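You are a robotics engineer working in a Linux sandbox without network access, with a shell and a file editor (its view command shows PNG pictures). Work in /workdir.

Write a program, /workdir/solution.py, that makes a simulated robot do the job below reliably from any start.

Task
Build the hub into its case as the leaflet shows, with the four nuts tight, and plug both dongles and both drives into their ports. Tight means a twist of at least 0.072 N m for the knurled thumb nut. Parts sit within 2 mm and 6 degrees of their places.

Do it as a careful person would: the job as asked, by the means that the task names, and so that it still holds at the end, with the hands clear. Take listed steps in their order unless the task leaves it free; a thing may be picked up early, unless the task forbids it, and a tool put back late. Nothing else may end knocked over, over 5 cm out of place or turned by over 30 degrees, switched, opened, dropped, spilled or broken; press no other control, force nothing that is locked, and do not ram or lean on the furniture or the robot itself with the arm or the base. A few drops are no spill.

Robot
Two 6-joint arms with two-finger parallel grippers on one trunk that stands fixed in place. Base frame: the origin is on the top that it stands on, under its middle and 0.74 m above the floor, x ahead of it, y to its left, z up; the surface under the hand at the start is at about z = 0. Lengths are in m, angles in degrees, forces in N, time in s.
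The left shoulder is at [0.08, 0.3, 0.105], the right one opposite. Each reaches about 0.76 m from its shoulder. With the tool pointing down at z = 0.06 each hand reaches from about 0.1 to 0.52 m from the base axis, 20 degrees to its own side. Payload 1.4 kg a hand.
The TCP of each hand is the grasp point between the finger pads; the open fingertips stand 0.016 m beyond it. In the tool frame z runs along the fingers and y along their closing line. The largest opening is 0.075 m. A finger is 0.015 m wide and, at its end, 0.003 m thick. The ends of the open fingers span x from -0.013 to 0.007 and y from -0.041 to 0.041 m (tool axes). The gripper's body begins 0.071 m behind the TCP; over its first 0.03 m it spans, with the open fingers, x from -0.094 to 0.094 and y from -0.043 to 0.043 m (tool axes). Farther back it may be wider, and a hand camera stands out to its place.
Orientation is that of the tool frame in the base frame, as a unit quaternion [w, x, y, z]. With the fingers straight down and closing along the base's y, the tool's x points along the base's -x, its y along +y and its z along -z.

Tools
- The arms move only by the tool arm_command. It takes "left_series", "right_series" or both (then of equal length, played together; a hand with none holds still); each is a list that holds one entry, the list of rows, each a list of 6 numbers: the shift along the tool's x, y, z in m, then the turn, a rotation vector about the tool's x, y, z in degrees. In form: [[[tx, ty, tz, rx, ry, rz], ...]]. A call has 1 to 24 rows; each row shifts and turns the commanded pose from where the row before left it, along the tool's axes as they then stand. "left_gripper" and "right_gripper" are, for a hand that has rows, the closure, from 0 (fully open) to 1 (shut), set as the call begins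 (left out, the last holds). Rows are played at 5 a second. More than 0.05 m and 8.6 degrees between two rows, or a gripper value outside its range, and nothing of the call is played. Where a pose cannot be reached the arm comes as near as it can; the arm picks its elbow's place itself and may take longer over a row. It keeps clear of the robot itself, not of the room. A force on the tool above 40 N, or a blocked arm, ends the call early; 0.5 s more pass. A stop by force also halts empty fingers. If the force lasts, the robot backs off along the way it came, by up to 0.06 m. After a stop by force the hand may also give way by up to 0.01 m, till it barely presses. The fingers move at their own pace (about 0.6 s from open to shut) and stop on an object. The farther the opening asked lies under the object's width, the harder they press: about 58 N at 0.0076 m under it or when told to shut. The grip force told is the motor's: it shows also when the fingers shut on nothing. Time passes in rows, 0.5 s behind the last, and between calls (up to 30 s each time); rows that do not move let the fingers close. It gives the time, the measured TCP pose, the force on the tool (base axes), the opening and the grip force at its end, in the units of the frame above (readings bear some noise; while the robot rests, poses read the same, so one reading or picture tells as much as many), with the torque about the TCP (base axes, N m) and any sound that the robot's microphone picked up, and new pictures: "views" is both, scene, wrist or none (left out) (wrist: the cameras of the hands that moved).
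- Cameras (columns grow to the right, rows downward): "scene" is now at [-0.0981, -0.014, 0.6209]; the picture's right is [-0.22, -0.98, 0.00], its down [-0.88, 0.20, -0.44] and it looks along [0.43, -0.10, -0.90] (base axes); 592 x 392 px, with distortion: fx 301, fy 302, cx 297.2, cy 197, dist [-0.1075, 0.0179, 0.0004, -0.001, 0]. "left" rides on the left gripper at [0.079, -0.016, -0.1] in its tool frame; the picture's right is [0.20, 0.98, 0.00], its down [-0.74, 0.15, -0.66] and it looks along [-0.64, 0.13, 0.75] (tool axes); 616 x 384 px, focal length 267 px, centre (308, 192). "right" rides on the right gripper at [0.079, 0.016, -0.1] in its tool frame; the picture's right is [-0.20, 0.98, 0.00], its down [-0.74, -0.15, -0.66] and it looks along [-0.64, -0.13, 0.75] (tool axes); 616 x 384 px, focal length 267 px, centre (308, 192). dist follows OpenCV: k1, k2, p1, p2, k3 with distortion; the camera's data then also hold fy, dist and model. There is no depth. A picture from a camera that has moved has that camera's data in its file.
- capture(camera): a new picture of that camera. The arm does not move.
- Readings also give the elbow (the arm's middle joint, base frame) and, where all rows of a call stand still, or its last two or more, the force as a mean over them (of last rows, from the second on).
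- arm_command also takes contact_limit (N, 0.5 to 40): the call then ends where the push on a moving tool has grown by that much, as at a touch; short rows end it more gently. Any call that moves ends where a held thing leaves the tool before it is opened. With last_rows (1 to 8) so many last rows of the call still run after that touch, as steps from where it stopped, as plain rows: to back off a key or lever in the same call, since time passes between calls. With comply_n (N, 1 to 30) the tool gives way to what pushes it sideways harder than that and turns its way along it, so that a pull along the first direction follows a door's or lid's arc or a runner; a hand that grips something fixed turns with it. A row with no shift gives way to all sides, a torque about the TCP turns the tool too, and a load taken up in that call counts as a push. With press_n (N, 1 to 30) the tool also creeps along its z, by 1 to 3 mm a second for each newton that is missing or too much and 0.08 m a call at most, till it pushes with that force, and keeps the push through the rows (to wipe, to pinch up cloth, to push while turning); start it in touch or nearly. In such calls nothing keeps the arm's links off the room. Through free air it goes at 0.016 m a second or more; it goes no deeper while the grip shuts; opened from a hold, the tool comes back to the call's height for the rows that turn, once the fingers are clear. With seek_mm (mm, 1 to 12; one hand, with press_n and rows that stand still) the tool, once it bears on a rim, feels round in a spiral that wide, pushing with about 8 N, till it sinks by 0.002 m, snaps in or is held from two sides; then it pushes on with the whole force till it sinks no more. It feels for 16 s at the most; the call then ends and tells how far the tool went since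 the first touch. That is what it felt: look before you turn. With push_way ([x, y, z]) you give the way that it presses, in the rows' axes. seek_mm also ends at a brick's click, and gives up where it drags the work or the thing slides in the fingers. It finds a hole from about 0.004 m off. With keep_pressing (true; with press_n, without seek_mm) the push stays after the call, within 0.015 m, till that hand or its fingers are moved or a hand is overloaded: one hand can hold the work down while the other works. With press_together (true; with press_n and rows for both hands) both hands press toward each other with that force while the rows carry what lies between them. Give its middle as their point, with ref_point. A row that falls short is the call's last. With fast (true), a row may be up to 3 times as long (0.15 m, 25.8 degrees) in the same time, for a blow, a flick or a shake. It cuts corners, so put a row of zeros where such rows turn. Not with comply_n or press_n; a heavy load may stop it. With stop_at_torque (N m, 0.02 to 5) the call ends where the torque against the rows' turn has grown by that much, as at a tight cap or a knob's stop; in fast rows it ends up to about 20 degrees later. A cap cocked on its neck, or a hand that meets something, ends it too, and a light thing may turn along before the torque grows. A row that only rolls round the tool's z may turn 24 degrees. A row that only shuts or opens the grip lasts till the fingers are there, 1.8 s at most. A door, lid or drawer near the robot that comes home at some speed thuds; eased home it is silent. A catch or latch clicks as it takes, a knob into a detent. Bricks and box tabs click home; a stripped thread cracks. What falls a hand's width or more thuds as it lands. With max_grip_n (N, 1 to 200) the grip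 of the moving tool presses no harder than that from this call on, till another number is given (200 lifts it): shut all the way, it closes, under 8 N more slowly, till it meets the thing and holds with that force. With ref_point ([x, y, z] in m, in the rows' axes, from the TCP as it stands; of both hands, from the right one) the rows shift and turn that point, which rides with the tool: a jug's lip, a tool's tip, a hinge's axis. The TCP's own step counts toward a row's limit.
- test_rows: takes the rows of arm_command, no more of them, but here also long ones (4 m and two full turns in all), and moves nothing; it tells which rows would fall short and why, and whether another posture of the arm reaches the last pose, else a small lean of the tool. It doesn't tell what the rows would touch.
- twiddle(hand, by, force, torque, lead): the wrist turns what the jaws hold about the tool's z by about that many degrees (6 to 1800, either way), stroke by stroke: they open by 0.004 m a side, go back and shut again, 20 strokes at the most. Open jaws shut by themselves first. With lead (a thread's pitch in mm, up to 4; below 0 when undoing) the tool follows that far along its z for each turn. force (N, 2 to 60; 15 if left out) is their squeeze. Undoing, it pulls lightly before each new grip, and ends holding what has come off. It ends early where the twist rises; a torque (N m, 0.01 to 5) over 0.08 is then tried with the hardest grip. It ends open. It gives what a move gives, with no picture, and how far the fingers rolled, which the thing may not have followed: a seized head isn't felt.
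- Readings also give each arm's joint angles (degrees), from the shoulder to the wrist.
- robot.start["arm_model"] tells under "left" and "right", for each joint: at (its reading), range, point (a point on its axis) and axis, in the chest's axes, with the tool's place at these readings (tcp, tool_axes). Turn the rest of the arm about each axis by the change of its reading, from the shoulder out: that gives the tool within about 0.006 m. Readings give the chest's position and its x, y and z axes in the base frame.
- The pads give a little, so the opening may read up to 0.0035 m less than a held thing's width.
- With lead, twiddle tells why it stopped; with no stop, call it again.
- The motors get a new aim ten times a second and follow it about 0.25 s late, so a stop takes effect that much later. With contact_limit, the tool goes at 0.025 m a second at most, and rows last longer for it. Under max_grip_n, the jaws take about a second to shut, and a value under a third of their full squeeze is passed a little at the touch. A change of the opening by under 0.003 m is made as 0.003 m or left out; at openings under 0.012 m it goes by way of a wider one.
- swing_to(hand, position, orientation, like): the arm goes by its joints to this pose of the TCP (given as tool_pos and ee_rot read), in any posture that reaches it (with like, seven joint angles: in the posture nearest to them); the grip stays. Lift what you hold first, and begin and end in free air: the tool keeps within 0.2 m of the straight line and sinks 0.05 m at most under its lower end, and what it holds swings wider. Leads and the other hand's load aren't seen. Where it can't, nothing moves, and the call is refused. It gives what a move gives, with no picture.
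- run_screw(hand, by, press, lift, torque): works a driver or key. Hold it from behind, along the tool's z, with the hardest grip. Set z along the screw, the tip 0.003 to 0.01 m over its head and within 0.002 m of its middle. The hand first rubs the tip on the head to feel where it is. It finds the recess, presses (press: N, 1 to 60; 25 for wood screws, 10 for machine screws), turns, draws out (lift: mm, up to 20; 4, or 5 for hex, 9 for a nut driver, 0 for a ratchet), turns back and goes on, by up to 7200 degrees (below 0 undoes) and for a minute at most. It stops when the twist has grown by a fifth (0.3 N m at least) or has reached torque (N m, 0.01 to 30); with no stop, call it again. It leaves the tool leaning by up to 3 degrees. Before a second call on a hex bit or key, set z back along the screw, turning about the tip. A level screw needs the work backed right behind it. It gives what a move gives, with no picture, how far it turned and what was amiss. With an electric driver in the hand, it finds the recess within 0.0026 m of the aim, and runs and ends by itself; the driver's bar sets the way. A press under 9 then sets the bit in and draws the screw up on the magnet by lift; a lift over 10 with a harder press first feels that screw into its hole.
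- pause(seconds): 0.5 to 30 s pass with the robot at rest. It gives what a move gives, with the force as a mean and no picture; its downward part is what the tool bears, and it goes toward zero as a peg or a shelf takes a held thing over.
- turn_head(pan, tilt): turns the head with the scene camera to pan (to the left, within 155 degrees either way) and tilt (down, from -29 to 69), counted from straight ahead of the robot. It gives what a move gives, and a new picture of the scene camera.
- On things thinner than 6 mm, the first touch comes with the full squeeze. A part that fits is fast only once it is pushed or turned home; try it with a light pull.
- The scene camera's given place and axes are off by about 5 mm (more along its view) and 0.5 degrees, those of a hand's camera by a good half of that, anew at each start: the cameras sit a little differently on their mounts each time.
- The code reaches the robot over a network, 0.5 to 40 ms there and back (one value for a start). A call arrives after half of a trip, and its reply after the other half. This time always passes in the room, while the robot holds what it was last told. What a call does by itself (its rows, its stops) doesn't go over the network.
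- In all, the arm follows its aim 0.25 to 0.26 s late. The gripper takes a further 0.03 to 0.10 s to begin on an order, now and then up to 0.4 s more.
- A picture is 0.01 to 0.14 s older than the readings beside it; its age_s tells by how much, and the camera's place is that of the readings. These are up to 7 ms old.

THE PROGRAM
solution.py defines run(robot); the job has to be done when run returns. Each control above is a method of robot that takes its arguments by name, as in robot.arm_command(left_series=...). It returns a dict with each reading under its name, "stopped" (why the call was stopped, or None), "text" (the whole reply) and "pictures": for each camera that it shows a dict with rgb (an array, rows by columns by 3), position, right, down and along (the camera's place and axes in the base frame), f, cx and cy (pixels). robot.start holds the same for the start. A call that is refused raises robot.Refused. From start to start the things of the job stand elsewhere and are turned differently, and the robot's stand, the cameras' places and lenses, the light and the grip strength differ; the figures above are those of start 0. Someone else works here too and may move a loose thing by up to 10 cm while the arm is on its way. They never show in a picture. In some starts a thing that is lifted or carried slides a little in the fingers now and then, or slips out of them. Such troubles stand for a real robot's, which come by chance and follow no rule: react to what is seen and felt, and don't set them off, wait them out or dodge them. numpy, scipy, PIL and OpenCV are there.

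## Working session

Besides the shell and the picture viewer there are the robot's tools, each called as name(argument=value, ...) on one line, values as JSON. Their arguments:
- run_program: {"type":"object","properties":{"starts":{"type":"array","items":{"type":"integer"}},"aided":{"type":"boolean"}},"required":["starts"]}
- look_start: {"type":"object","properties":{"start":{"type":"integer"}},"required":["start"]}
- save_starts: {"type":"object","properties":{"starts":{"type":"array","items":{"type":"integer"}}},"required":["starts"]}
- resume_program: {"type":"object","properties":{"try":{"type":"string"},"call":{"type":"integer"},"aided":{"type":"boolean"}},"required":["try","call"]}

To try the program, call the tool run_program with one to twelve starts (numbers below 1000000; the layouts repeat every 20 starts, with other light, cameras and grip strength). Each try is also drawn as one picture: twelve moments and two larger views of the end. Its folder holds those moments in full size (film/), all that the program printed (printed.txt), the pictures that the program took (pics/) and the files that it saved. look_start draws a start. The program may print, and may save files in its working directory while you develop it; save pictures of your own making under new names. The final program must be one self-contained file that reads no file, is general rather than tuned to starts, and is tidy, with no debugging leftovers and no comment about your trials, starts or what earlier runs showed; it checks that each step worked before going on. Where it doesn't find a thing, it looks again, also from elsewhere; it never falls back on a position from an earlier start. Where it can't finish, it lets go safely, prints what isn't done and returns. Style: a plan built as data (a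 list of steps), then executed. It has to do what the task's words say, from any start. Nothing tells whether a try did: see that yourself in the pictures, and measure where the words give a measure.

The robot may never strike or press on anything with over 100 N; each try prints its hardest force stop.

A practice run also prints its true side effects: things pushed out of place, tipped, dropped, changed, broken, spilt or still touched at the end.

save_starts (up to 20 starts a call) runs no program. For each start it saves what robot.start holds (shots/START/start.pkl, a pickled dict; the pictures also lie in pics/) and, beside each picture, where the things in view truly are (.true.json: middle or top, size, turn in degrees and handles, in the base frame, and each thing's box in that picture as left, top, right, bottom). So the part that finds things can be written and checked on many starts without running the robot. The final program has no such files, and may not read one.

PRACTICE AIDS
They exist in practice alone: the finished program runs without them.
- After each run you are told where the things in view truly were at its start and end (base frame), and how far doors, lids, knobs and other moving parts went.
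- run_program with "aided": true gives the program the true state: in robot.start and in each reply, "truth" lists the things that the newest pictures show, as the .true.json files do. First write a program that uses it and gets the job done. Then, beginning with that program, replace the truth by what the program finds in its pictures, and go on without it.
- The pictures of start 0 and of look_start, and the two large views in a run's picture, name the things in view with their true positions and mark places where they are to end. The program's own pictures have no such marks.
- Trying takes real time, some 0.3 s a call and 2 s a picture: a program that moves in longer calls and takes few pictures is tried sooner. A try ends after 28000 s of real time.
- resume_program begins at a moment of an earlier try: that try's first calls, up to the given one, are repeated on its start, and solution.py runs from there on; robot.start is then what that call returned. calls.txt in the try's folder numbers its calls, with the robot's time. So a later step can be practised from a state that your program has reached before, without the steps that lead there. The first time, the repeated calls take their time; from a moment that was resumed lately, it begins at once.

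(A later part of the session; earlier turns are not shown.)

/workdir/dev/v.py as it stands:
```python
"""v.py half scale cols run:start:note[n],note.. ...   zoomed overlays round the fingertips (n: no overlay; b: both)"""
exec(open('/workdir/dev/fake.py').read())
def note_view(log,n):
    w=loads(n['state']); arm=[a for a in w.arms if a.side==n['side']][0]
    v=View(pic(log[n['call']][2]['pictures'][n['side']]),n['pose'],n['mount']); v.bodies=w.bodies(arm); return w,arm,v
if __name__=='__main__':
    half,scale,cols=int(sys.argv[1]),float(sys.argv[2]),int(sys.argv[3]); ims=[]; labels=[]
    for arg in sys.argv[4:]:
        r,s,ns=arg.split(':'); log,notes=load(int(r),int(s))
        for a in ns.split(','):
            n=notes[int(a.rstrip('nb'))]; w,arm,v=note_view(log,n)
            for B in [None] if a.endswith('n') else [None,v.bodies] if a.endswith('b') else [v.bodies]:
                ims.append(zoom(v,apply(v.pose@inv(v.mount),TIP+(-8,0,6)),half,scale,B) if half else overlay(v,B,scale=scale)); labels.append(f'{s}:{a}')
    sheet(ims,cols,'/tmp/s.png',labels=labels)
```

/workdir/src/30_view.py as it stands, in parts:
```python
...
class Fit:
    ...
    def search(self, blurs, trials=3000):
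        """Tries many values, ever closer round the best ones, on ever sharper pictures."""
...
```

```bash
cd /workdir; awk '/STEP 6|STEP 5/{f=1} f' runs/032_start32/log.txt | awk '{n=substr($1,2)+0; if (n>=225 && n<=285) print}' | grep -v 'stops so far' | grep -v '] *look ' | sed 's/  */ /g; s/\[ /[/g; s/ \]/]/g' | cut -c1-150 | tail -42;  python dev/tr.py 32 32 235 286 | cut -c1-150
```

```text
[225] locate long spacer note 76 share 0.87 n 52 [-112.94 41.66 16.25] [-0.11 0.55 0. 0. 0. 0.]
[231] grip 4.7 6.8 10.5
[233] load note 78 share 0.48 n 24 [-1.02 -0.01 14.21] [0.29 -1.11 0.03 0.02 0.01 -0.]
[237] load note 80 share 0.46 n 23 [-1.01 -0.04 14.25] [-0.03 0. -0.05 -0.01 -0. 0.]
[241] approached [-0.28 -0.5 0.38] trim [-1.83 -0.67 -2.81]
[241] peck 0.0 0.0
[242] pecked [-0.03 -0.84 9.32] [0.2 -1.1 1.3]
[243] down [0.04 -0.18 -2.3] [1.1 0.4 2.7]
[244] grip 14.8 14.8 0.1
[247] locate long spacer note 82 share 0.63 n 16 [-33.13 -23.66 46.83] [-0.12 -0.01 -0.27 0. 0. 0.]
[247] confirm 0.63 16 [-0.12 -0.01 -0.27]
[247] CHECKPOINT 6
[247] STEP 6 stack long spacer [-23.4 23.4 15.6]
[247] pick long spacer left [-128.7 -71.94 16.25] lean 0.0 yaw,tilt [-75. 2.5] -> [-33.4 23.4 47.1] [-165. 2.5] merit -2.21
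[249] locate long spacer note 84 share 0.8 n 48 [-128.71 -71.66 16.25] [-0.01 0.28 0. 0. 0. 0.]
[255] grip 4.7 6.1 43.3
[257] load note 86 share 0.59 n 19 [-0.62 -0.03 13.89] [-0.01 -0.09 -0.01 -0.15 -0.04 -0.]
[261] load note 88 share 0.54 n 23 [-0.87 -0.04 12.86] [0.04 -0.2 1.04 7.36 1.97 0.]
[265] approached [-0.4 0.73 -1.52] trim [-1.38 -0.73 -2.76]
[265] peck 0.0 0.0
[266] pecked [-0.55 0.52 -1.15] [0.6 -0.1 8.5]
[267] load note 90 share 0.61 n 15 [-1.03 -0.04 12.73] [0.04 -0.13 0.16 0.1 0.03 0.]
[267] blocked [-0.48 -0.05 -2.36] [0.69 -1.16 -0.12]
[267] load note 91 share 0.21 n 16 [-0.61 -0.07 15.35] [0. 0. 0. -0. -0. -0.]
[269] load note 93 share 0.45 n 19 [-1.9 -0.06 13.95] [0.28 -0.99 1.61 2.72 0.73 -0.]
[273] approached [-1.59 0.85 -0.58] trim [-1.87 -1.01 -2.76]
[273] peck 0.0 0.0
[274] pecked [-0.95 0.17 4.94] [-0.6 -0.3 3.9]
[275] load note 95 share 0.39 n 15 [-1.9 -0.05 13.93] [0.01 0.01 0.01 0.02 0.01 -0.]
[275] blocked [-1.28 -0.4 4.29] [-1.61 3.75 -0.13]
[275] load note 96 share 0.06 n 14 [-2.74 -0.04 10.03] [0. 0. 0. 0. -0. -0.]
[277] load note 98 share 0.06 n 13 [-2.74 -0.04 10.03] [0. 0. 0. 0. -0. -0.]
[281] approached [-0.73 -0.26 1.04] trim [-5.07 -1.68 -2.64]
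[281] peck 0.0 0.0
[282] pecked [-0.52 0.36 2.24] [3.19 -2.31 6.5]
[283] load note 100 share 0.27 n 19 [-2.74 -0.04 10.03] [0. 0. 0. 0. -0. -0.]
[283] blocked [-0.98 -0.37 1.37] [-0.68 1.58 -0.06]
[283] load note 101 share 0.22 n 29 [-2.96 -0.03 8.98] [0. 0. 0. 0. 0. -0.]
[285] load note 103 share 0.06 n 14 [-2.96 -0.03 8.98] [0. 0. 0. 0. 0. -0.]
237 80 long spacer est [-33.55 -22.03  74.82] lean 0.7 | true-est [-0.45  0.03  0.18] (1, -130.0) board [0.271, 0.045]
257 86 long spacer est [-126.24  -71.07   16.25] lean 0.4 | true-est [-0.76 -0.93 -0.25] (4, 4.0) board [0.271, 0.045]
261 88 long spacer est [-35.24  23.29  72.31] lean 7.6 | true-est [-0.76 -0.29 -2.31] (4, -87.0) board [0.271, 0.045]
267 90 long spacer est [-33.    23.3   68.41] lean 1.2 | true-est [-1.   -0.3  -2.41] (11, -87.0) board [0.271, 0.045]
267 91 long spacer est [-33.    23.3   65.75] lean 1.2 | true-est [-1.   -0.3   0.25] (11, -87.0) board [0.271, 0.045]
269 93 long spacer est [-33.86  23.17  71.85] lean 3.6 | true-est [-0.14 -0.17 -1.85] (11, -87.0) board [0.271, 0.045]
275 95 long spacer est [-32.31  23.7   61.76] lean 0.8 | true-est [ 0.31  0.3  -1.76] (14, -87.0) board [0.271, 0.045]
275 96 long spacer est [-32.31  23.7   65.75] lean 0.8 | true-est [ 0.31  0.3  -5.75] (14, -87.0) board [0.271, 0.045]
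277 98 long spacer est [-32.16  23.26  66.75] lean 0.6 | true-est [ 0.16 -0.26 -5.75] (14, -88.0) board [0.271, 0.045]
283 100 long spacer est [-32.82  23.36  64.68] lean 1.4 | true-est [-0.18 -0.36 -5.68] (13, -88.0) board [0.271, 0.045]
283 101 long spacer est [-32.82  23.36  65.75] lean 1.4 | true-est [-0.18 -0.36 -6.75] (13, -88.0) board [0.271, 0.045]
285 103 long spacer est [-32.15  22.84  68.01] lean 1.4 | true-est [ 0.15  0.16 -6.01] (13, -88.0) board [0.271, 0.045]
```

```bash
cd /workdir; python - <<'E'
import glob,re,collections
C=collections.defaultdict(list); M=collections.defaultdict(list)
for f in sorted(glob.glob('/workdir/runs/0*_start*/log.txt')):
    r=int(f.split('/')[3][:3])
    if r not in (27,28,29,30,32): continue
    n=0;k=None
    for l in list(open(f))+['[0]   pick x']:
        if re.match(r'\[\d+\]   pick',l):
            if n: C[k].append(n)
            n=0;k=l.split()[2]
        if re.match(r'\[\d+\] +peck ',l): n+=1
        m=re.search(r'pecked \[ *(\S+) +(\S+) +([^\] ]+)',l)
        if m and k in('short','long','hub','cover'): M[k].append(round(float(m.group(3))))
for k in C: print(k,sorted(collections.Counter(C[k]).items()))
for k in M: print(k,sorted(collections.Counter(M[k]).items()))
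E
```

```text
short [(1, 106), (2, 15), (3, 2), (10, 1)]
hub [(1, 21), (2, 5), (3, 1), (5, 2)]
long [(1, 62), (2, 37), (3, 3), (4, 4), (5, 1), (6, 2)]
cover [(1, 23), (2, 1)]
nut [(1, 82), (2, 4), (3, 2), (5, 1)]
dongle [(1, 19), (2, 5), (3, 1), (4, 2), (6, 1), (7, 1), (8, 1), (9, 1), (26, 3), (27, 1)]
red [(1, 11), (2, 1), (6, 1)]
blue [(1, 7), (2, 1), (3, 2), (6, 1)]
short [(-1, 2), (0, 5), (1, 18), (2, 1), (3, 1), (4, 1), (6, 5), (7, 32), (8, 48), (9, 26), (10, 8), (11, 2), (12, 2), (13, 1)]
hub [(1, 10), (2, 1), (3, 3), (5, 1), (6, 1), (7, 11), (8, 13), (9, 3), (10, 1)]
long [(-1, 4), (0, 26), (1, 28), (2, 6), (4, 2), (5, 3), (6, 7), (7, 31), (8, 32), (9, 25), (10, 8), (11, 3), (12, 2), (13, 1)]
cover [(1, 1), (5, 1), (6, 13), (7, 10)]
```

```bash
cd /workdir && ls && wc -l src/*.py && cat src/00_head.py src/10_solids.py src/20_kit.py
```

```text
__pycache__
dev
old
pics
runs
shots
solution.py
src
start0
   92 src/00_head.py
   72 src/10_solids.py
  101 src/20_kit.py
  238 src/30_view.py
  298 src/40_arm.py
  185 src/50_bench.py
  160 src/60_moves.py
  141 src/65_find.py
  360 src/70_skills.py
   31 src/90_run.py
 1678 total
import contextlib
import copy
import functools
import itertools

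import cv2
import numpy as np
from scipy.spatial import ConvexHull
from scipy.spatial.transform import Rotation

# Lengths are in mm and angles in degrees, except in the calls to the robot. The world frame lies on the
# table under the middle of the kit's board, with x away from the robot, y to the left and z up.


class Trouble(Exception):
    """A step did not go as planned."""


# ---------------------------------------------------------------- poses

UP = np.array([0.0, 0.0, 1.0])
SIGNS = (-1, 1)


def frame(rot=np.eye(3), pos=(0, 0, 0)):
    """A pose as a 4 x 4 matrix; like most helpers here it also works on stacks."""
    pose = np.zeros(np.broadcast_shapes(np.shape(rot)[:-2], np.shape(pos)[:-1]) + (4, 4))
    pose[..., :3, :3], pose[..., :3, 3], pose[..., 3, 3] = rot, pos, 1
    return pose


def triple(x, y, z):
    return np.stack(np.broadcast_arrays(x, y, z), -1).astype(float)


def turn(vector):
    vector = np.array(vector, float)
    return Rotation.from_rotvec(vector.reshape(-1, 3), degrees=True).as_matrix().reshape(vector.shape + (3,))


def shift(x=0.0, y=0.0, z=0.0):
    return frame(pos=triple(x, y, z))


def spin(x=0.0, y=0.0, z=0.0):
    return frame(turn(triple(x, y, z)))


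def inv(pose):
    back = np.swapaxes(pose[..., :3, :3], -1, -2)
    return frame(back, -(back @ pose[..., :3, 3:])[..., 0])


def apply(pose, points):
    """The points as the pose places them (for a stack of poses: one set for each)."""
    points = np.asarray(points, float)
    return points @ np.swapaxes(pose[..., :3, :3], -1, -2) + (pose[..., :3, 3] if points.ndim == 1 else pose[..., None, :3, 3])


def twist(change):
    """The pose for three shifts and a rotation vector."""
    change = np.asarray(change, float)
    return frame(turn(change[..., 3:]), change[..., :3])


def twist_of(pose):
    return np.concatenate([pose[..., :3, 3], Rotation.from_matrix(pose[..., :3, :3]).as_rotvec(degrees=True)], -1)


def unit(vector):
    return vector / (np.linalg.norm(vector, axis=-1, keepdims=True) + 1e-12)


def heading(vector):
    return np.degrees(np.arctan2(vector[..., 1], vector[..., 0]))


def angle_about(axis, first, second):
    """The turn about the axis that brings the first vector nearest to the second."""
    level = (first * second).sum(-1) - (first * axis).sum(-1) * (second * axis).sum(-1)
    return np.degrees(np.arctan2((np.cross(first, second) * axis).sum(-1), level))


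def lean_of(pose):
    return np.degrees(np.arccos(np.clip(pose[..., 2, 2], -1, 1)))


def grid(*values):
    """Every combination of the values, as one flat array for each."""
    return [column.ravel() for column in np.meshgrid(*values, indexing='ij')]


# ---------------------------------------------------------------- shapes


class Solid:
    """A convex piece of one colour. A piece that is not `sharp` only hides others and takes up room."""

    def __init__(self, points, colour, top=None, bottom=None, sharp=True):
        points = np.asarray(points, float)
        hull = ConvexHull(points)
        planes, face = np.unique(np.round(hull.equations, 6) + 0.0, axis=0, return_inverse=True)
        self.points, self.planes, self.sharp = points[hull.vertices], planes, sharp
        self.colours = np.tile(np.array(colour, float), (len(planes), 1))
        for way, paint in ((1, top), (-1, bottom)):
            if paint is not None:
                self.colours[way * planes[:, 2] > 0.99] = paint
        edges = np.array([(*np.delete(hull.simplices[i], k), face[i], face[j])
                          for i, beside in enumerate(hull.neighbors) for k, j in enumerate(beside) if face[i] < face[j]])
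        self.ends, self.sides = points[edges[:, :2]], edges[:, 2:]
        self.painted = np.any(self.colours[self.sides[:, 0]] != self.colours[self.sides[:, 1]], axis=1)

    def cast(self, origin, rays):
        """Depth at which each ray enters (inf for a miss), and the colour there."""
        height = self.planes[:, :3] @ origin + self.planes[:, 3]
        slope = rays @ self.planes[:, :3].T
        slope[slope == 0] = 1e-12
        depth = -height / slope
        enter = np.where(slope < 0, depth, -np.inf)
        face, near = enter.argmax(1), enter.max(1)
        far = np.where(slope > 0, depth, np.inf).min(1)
        return np.where((near < far) & (near > 0), near, np.inf), self.colours[face]

    def moved(self, pose):
        other = copy.copy(self)
        other.points, other.ends, other.planes = apply(pose, self.points), apply(pose, self.ends), self.planes @ inv(pose)
        return other

    def dotted(self, spacing):
        """Points along all edges."""
        points = np.vstack([np.linspace(a, b, int(np.linalg.norm(b - a) / spacing) + 2) for a, b in self.ends])
        return points[np.unique(np.round(points / spacing * 2), axis=0, return_index=True)[1]]


def prism(outline, low, high, colour, **style):
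    return Solid([(x, y, z) for x, y in outline for z in (low, high)], colour, **style)


def box(xs, ys, zs, colour, **style):
    return Solid(list(itertools.product(xs, ys, zs)), colour, **style)


def soft_box(xs, ys, zs, radius, colour):
    """A box whose edges are rounded off."""
    corners, middle = np.array(list(itertools.product(xs, ys, zs)), float), np.mean([xs, ys, zs], 1)
    return Solid([corner + np.sign(middle - corner) * 0.62 * radius * inset for corner in corners for inset in 1 - np.eye(3)], colour)


def ring(radius, x=0.0, y=0.0, count=24):
    angles = np.arange(count) * 2 * np.pi / count
    return np.c_[x + radius * np.cos(angles), y + radius * np.sin(angles)]


def rounded(half, radius):
    return np.vstack([ring(radius, x, y, 16) for x, y in itertools.product((radius - half, half - radius), repeat=2)])


class Body:
    """Solids that move together, with their pose in the world or, if `held`, in the tool frame."""

    def __init__(self, solids, pose=np.eye(4), held=False):
        self.solids, self.pose, self.held = solids, pose, held


# ---------------------------------------------------------------- the kit

GREEN, WOOD, TABLE, WHITE = (88, 128, 100), (140, 105, 65), (165, 155, 138), (165, 165, 158)
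BLACK, AMBER, STEEL, GLASS = (44, 44, 48), (185, 125, 25), (160, 160, 160), (78, 112, 132)
RED, BLUE, BRASS, IVORY = (165, 42, 36), (30, 60, 140), (170, 130, 45), (225, 222, 205)
QUADRANTS = list(itertools.product(SIGNS, SIGNS))
BOARD = np.array([150.0, 220.0])    # half its size
MAT = 10.2                          # height of its top
CASE = shift(-10, 0, 31.5)          # the middle of the case bottom's top face, in its nest
POSTS = [(23.4 * a, 23.4 * b) for a, b in QUADRANTS]
POST_TIP = 28.5                     # over the case bottom


class Kind:
    """A sort of part: its shape about the point where it is gripped, and how it may be gripped.

    `widths` are its sizes along the axes on which the fingers may close. The fingertips go `depth` under that point,
    and the jaws are told to close to `squeeze` under its width. `rests` are the leans of its z axis at which it stays.
    """

    def __init__(self, name, colour, solids, widths, depth, squeeze, rests=(0,)):
        self.name, self.colour, self.widths, self.depth, self.squeeze = name, colour, widths, depth, squeeze
        self.solids = self.dim = self.shaded = self.lying = solids  # as it looks upright, under the hand, in it, and on its side
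        self.points = np.vstack([solid.dotted(5) for solid in solids] + [solid.points for solid in solids])
        self.radius = np.linalg.norm(self.points, axis=1).max()
        self.rests, self.heights = np.array(rests), -apply(spin(x=rests), self.points)[..., 2].min(1)
        self.is_round, self.flips, self.front = len(rests) > 1, len(rests) == 2, None


def tube(name, length, sections, dark, light, depth, squeeze, rests):
    """A round part with a bore, from sections of (radius, bottom, top)."""
    def solids(side, end):
        return ([prism(ring(radius), low, high, side, top=end, bottom=end) for radius, low, high in sections]
                + [prism(ring(1.5, count=12), -length / 2 - 0.05, length / 2 + 0.05, np.multiply(end, 0.35))])
    kind = Kind(name, light, solids(dark, light), {0: 2 * sections[0][0], 2: length}, depth, squeeze, rests)
    kind.dim, kind.shaded, kind.lying = solids(dark, dark), solids(dark, np.multiply(light, 0.45)), solids(light, dark)
    return kind


def plug(name, length, width, colour):
    """A USB plug along x with a label on its back, gripped 8 mm from its rear end."""
    front = length - 8
    solids = [soft_box((-8, front), (-width / 2, width / 2), (-3.5, 3.5), 1.5, colour),
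              box((-4, -0.6), (-2.6, 2.6), (3.45, 3.55), STEEL), box((front, front + 12), (-6, 6), (2.05, 2.25), STEEL),
              box((front, front + 11.9), (-5.9, 5.9), (-2.25, 2.05), STEEL, sharp=False)]
    kind = Kind(name, colour, solids, {1: width}, 3.5, 9)
    kind.front = front
    return kind


SHORT = tube('short spacer', 8, [(3.75, -4, 4)], (125, 32, 28), RED, 2.0, 2.8, (0, 90))
LONG = tube('long spacer', 12, [(3.75, -6, 6)], (140, 143, 125), IVORY, 0.0, 2.8, (0, 90))
NUT = tube('nut', 9, [(6, -1.5, 4.5), (4, -4.5, -1.5)], (120, 95, 28), BRASS, 2.0, 4, (0, 56.3, 90, 180))
HUB = Kind('hub', AMBER,
           [prism(rounded(27, 2.5), -0.8, 0.8, AMBER), box((-27, -18), (-4, 4), (0.8, 4.8), AMBER, top=STEEL, sharp=False),
            box((-20, 20), (-12, 12), (0.8, 6), AMBER, sharp=False)]
           + [box((11.85 * a - 6.8, 11.85 * a + 6.8), (13 * b, 27 * b), (0.8, 6.5), AMBER, top=STEEL) for a, b in QUADRANTS],
           {0: 54, 1: 54}, 4.5, 4)
COVER = Kind('cover', GLASS, [prism(rounded(29, 3), -1.5, 1.5, GLASS)], {0: 58, 1: 58}, 4.5, 4)
DONGLE = plug('dongle', 20, 14.8, BLACK)
RED_DRIVE = plug('red drive', 44, 15.9, RED)
BLUE_DRIVE = plug('blue drive', 44, 15.9, BLUE)

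# The parts for which the board has a stand, and how they lie there.
STANDS = ([(SHORT, shift(-115, y, 19)) for y in (-141, -105, 105, 141)]
          + [(HUB, shift(0, 135, 24.8)), (COVER, shift(0, -135, 25.5))]
          + [(kind, shift(82 - kind.front, y, 22.5))
             for kind, y in ((DONGLE, 110), (DONGLE, -110), (BLUE_DRIVE, 155), (RED_DRIVE, -155))])


class Part(Body):
    def __init__(self, kind, pose):
        super().__init__(kind.lying if abs(pose[2, 2]) < 0.3 else kind.solids, pose)
        self.kind = kind

    def hold(self, pose):
        self.pose, self.held, self.solids = pose, True, self.kind.shaded


def make_board():
    """The board with its nest, pegs and stands; first the slab, whose edge is bevelled."""
    slab = [(a * (BOARD[0] - inset), b * (BOARD[1] - inset), z) for a, b in QUADRANTS for inset, z in ((2.5, MAT - 0.05), (0, 7), (0, 0))]
    solids = [Solid(slab, WOOD, sharp=False), box((-147.5, 147.5), (-217.4, 217.4), (MAT - 0.05, MAT), GREEN),
              box((-45.8, 25.8), (-35.8, 35.8), (MAT, 25.9), WHITE),
              box((-16.7, 16.7), (118.3, 151.7), (MAT, 24), WHITE), box((-16.7, 16.7), (-151, -119), (MAT, 24), WHITE)]
    for a, b in QUADRANTS:
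        solids.append(box((-10 + 18.3 * a, -10 + 35.8 * a), (31.6 * b, 35.8 * b), (25.9, 29.8), WHITE))
        solids.append(box((-10 + 31.6 * a, -10 + 35.8 * a), (18.3 * b, 31.3 * b), (25.9, 29.8), WHITE))
        for x in (-115, -72):
            solids.append(prism(ring(3.3, x, b * (123 + 18 * a), 16), MAT, 15, WHITE))
    for b in SIGNS:
        solids += [box((x, 80.8), (b * y - 4.9, b * y + 4.9), (MAT, 19), WHITE) for x, y in ((39.2, 155), (63.4, 110))]
    return Body(solids)


def make_case():
    posts = [Solid([(*point, z) for radius, z in ((1.5, 0), (1.5, POST_TIP - 2), (0.5, POST_TIP)) for point in ring(radius, x, y, 12)],
                   (130, 135, 130), sharp=False) for x, y in POSTS]
    return Body([prism(rounded(31, 3), -5.5, 0, BLACK)] + posts, CASE)
```

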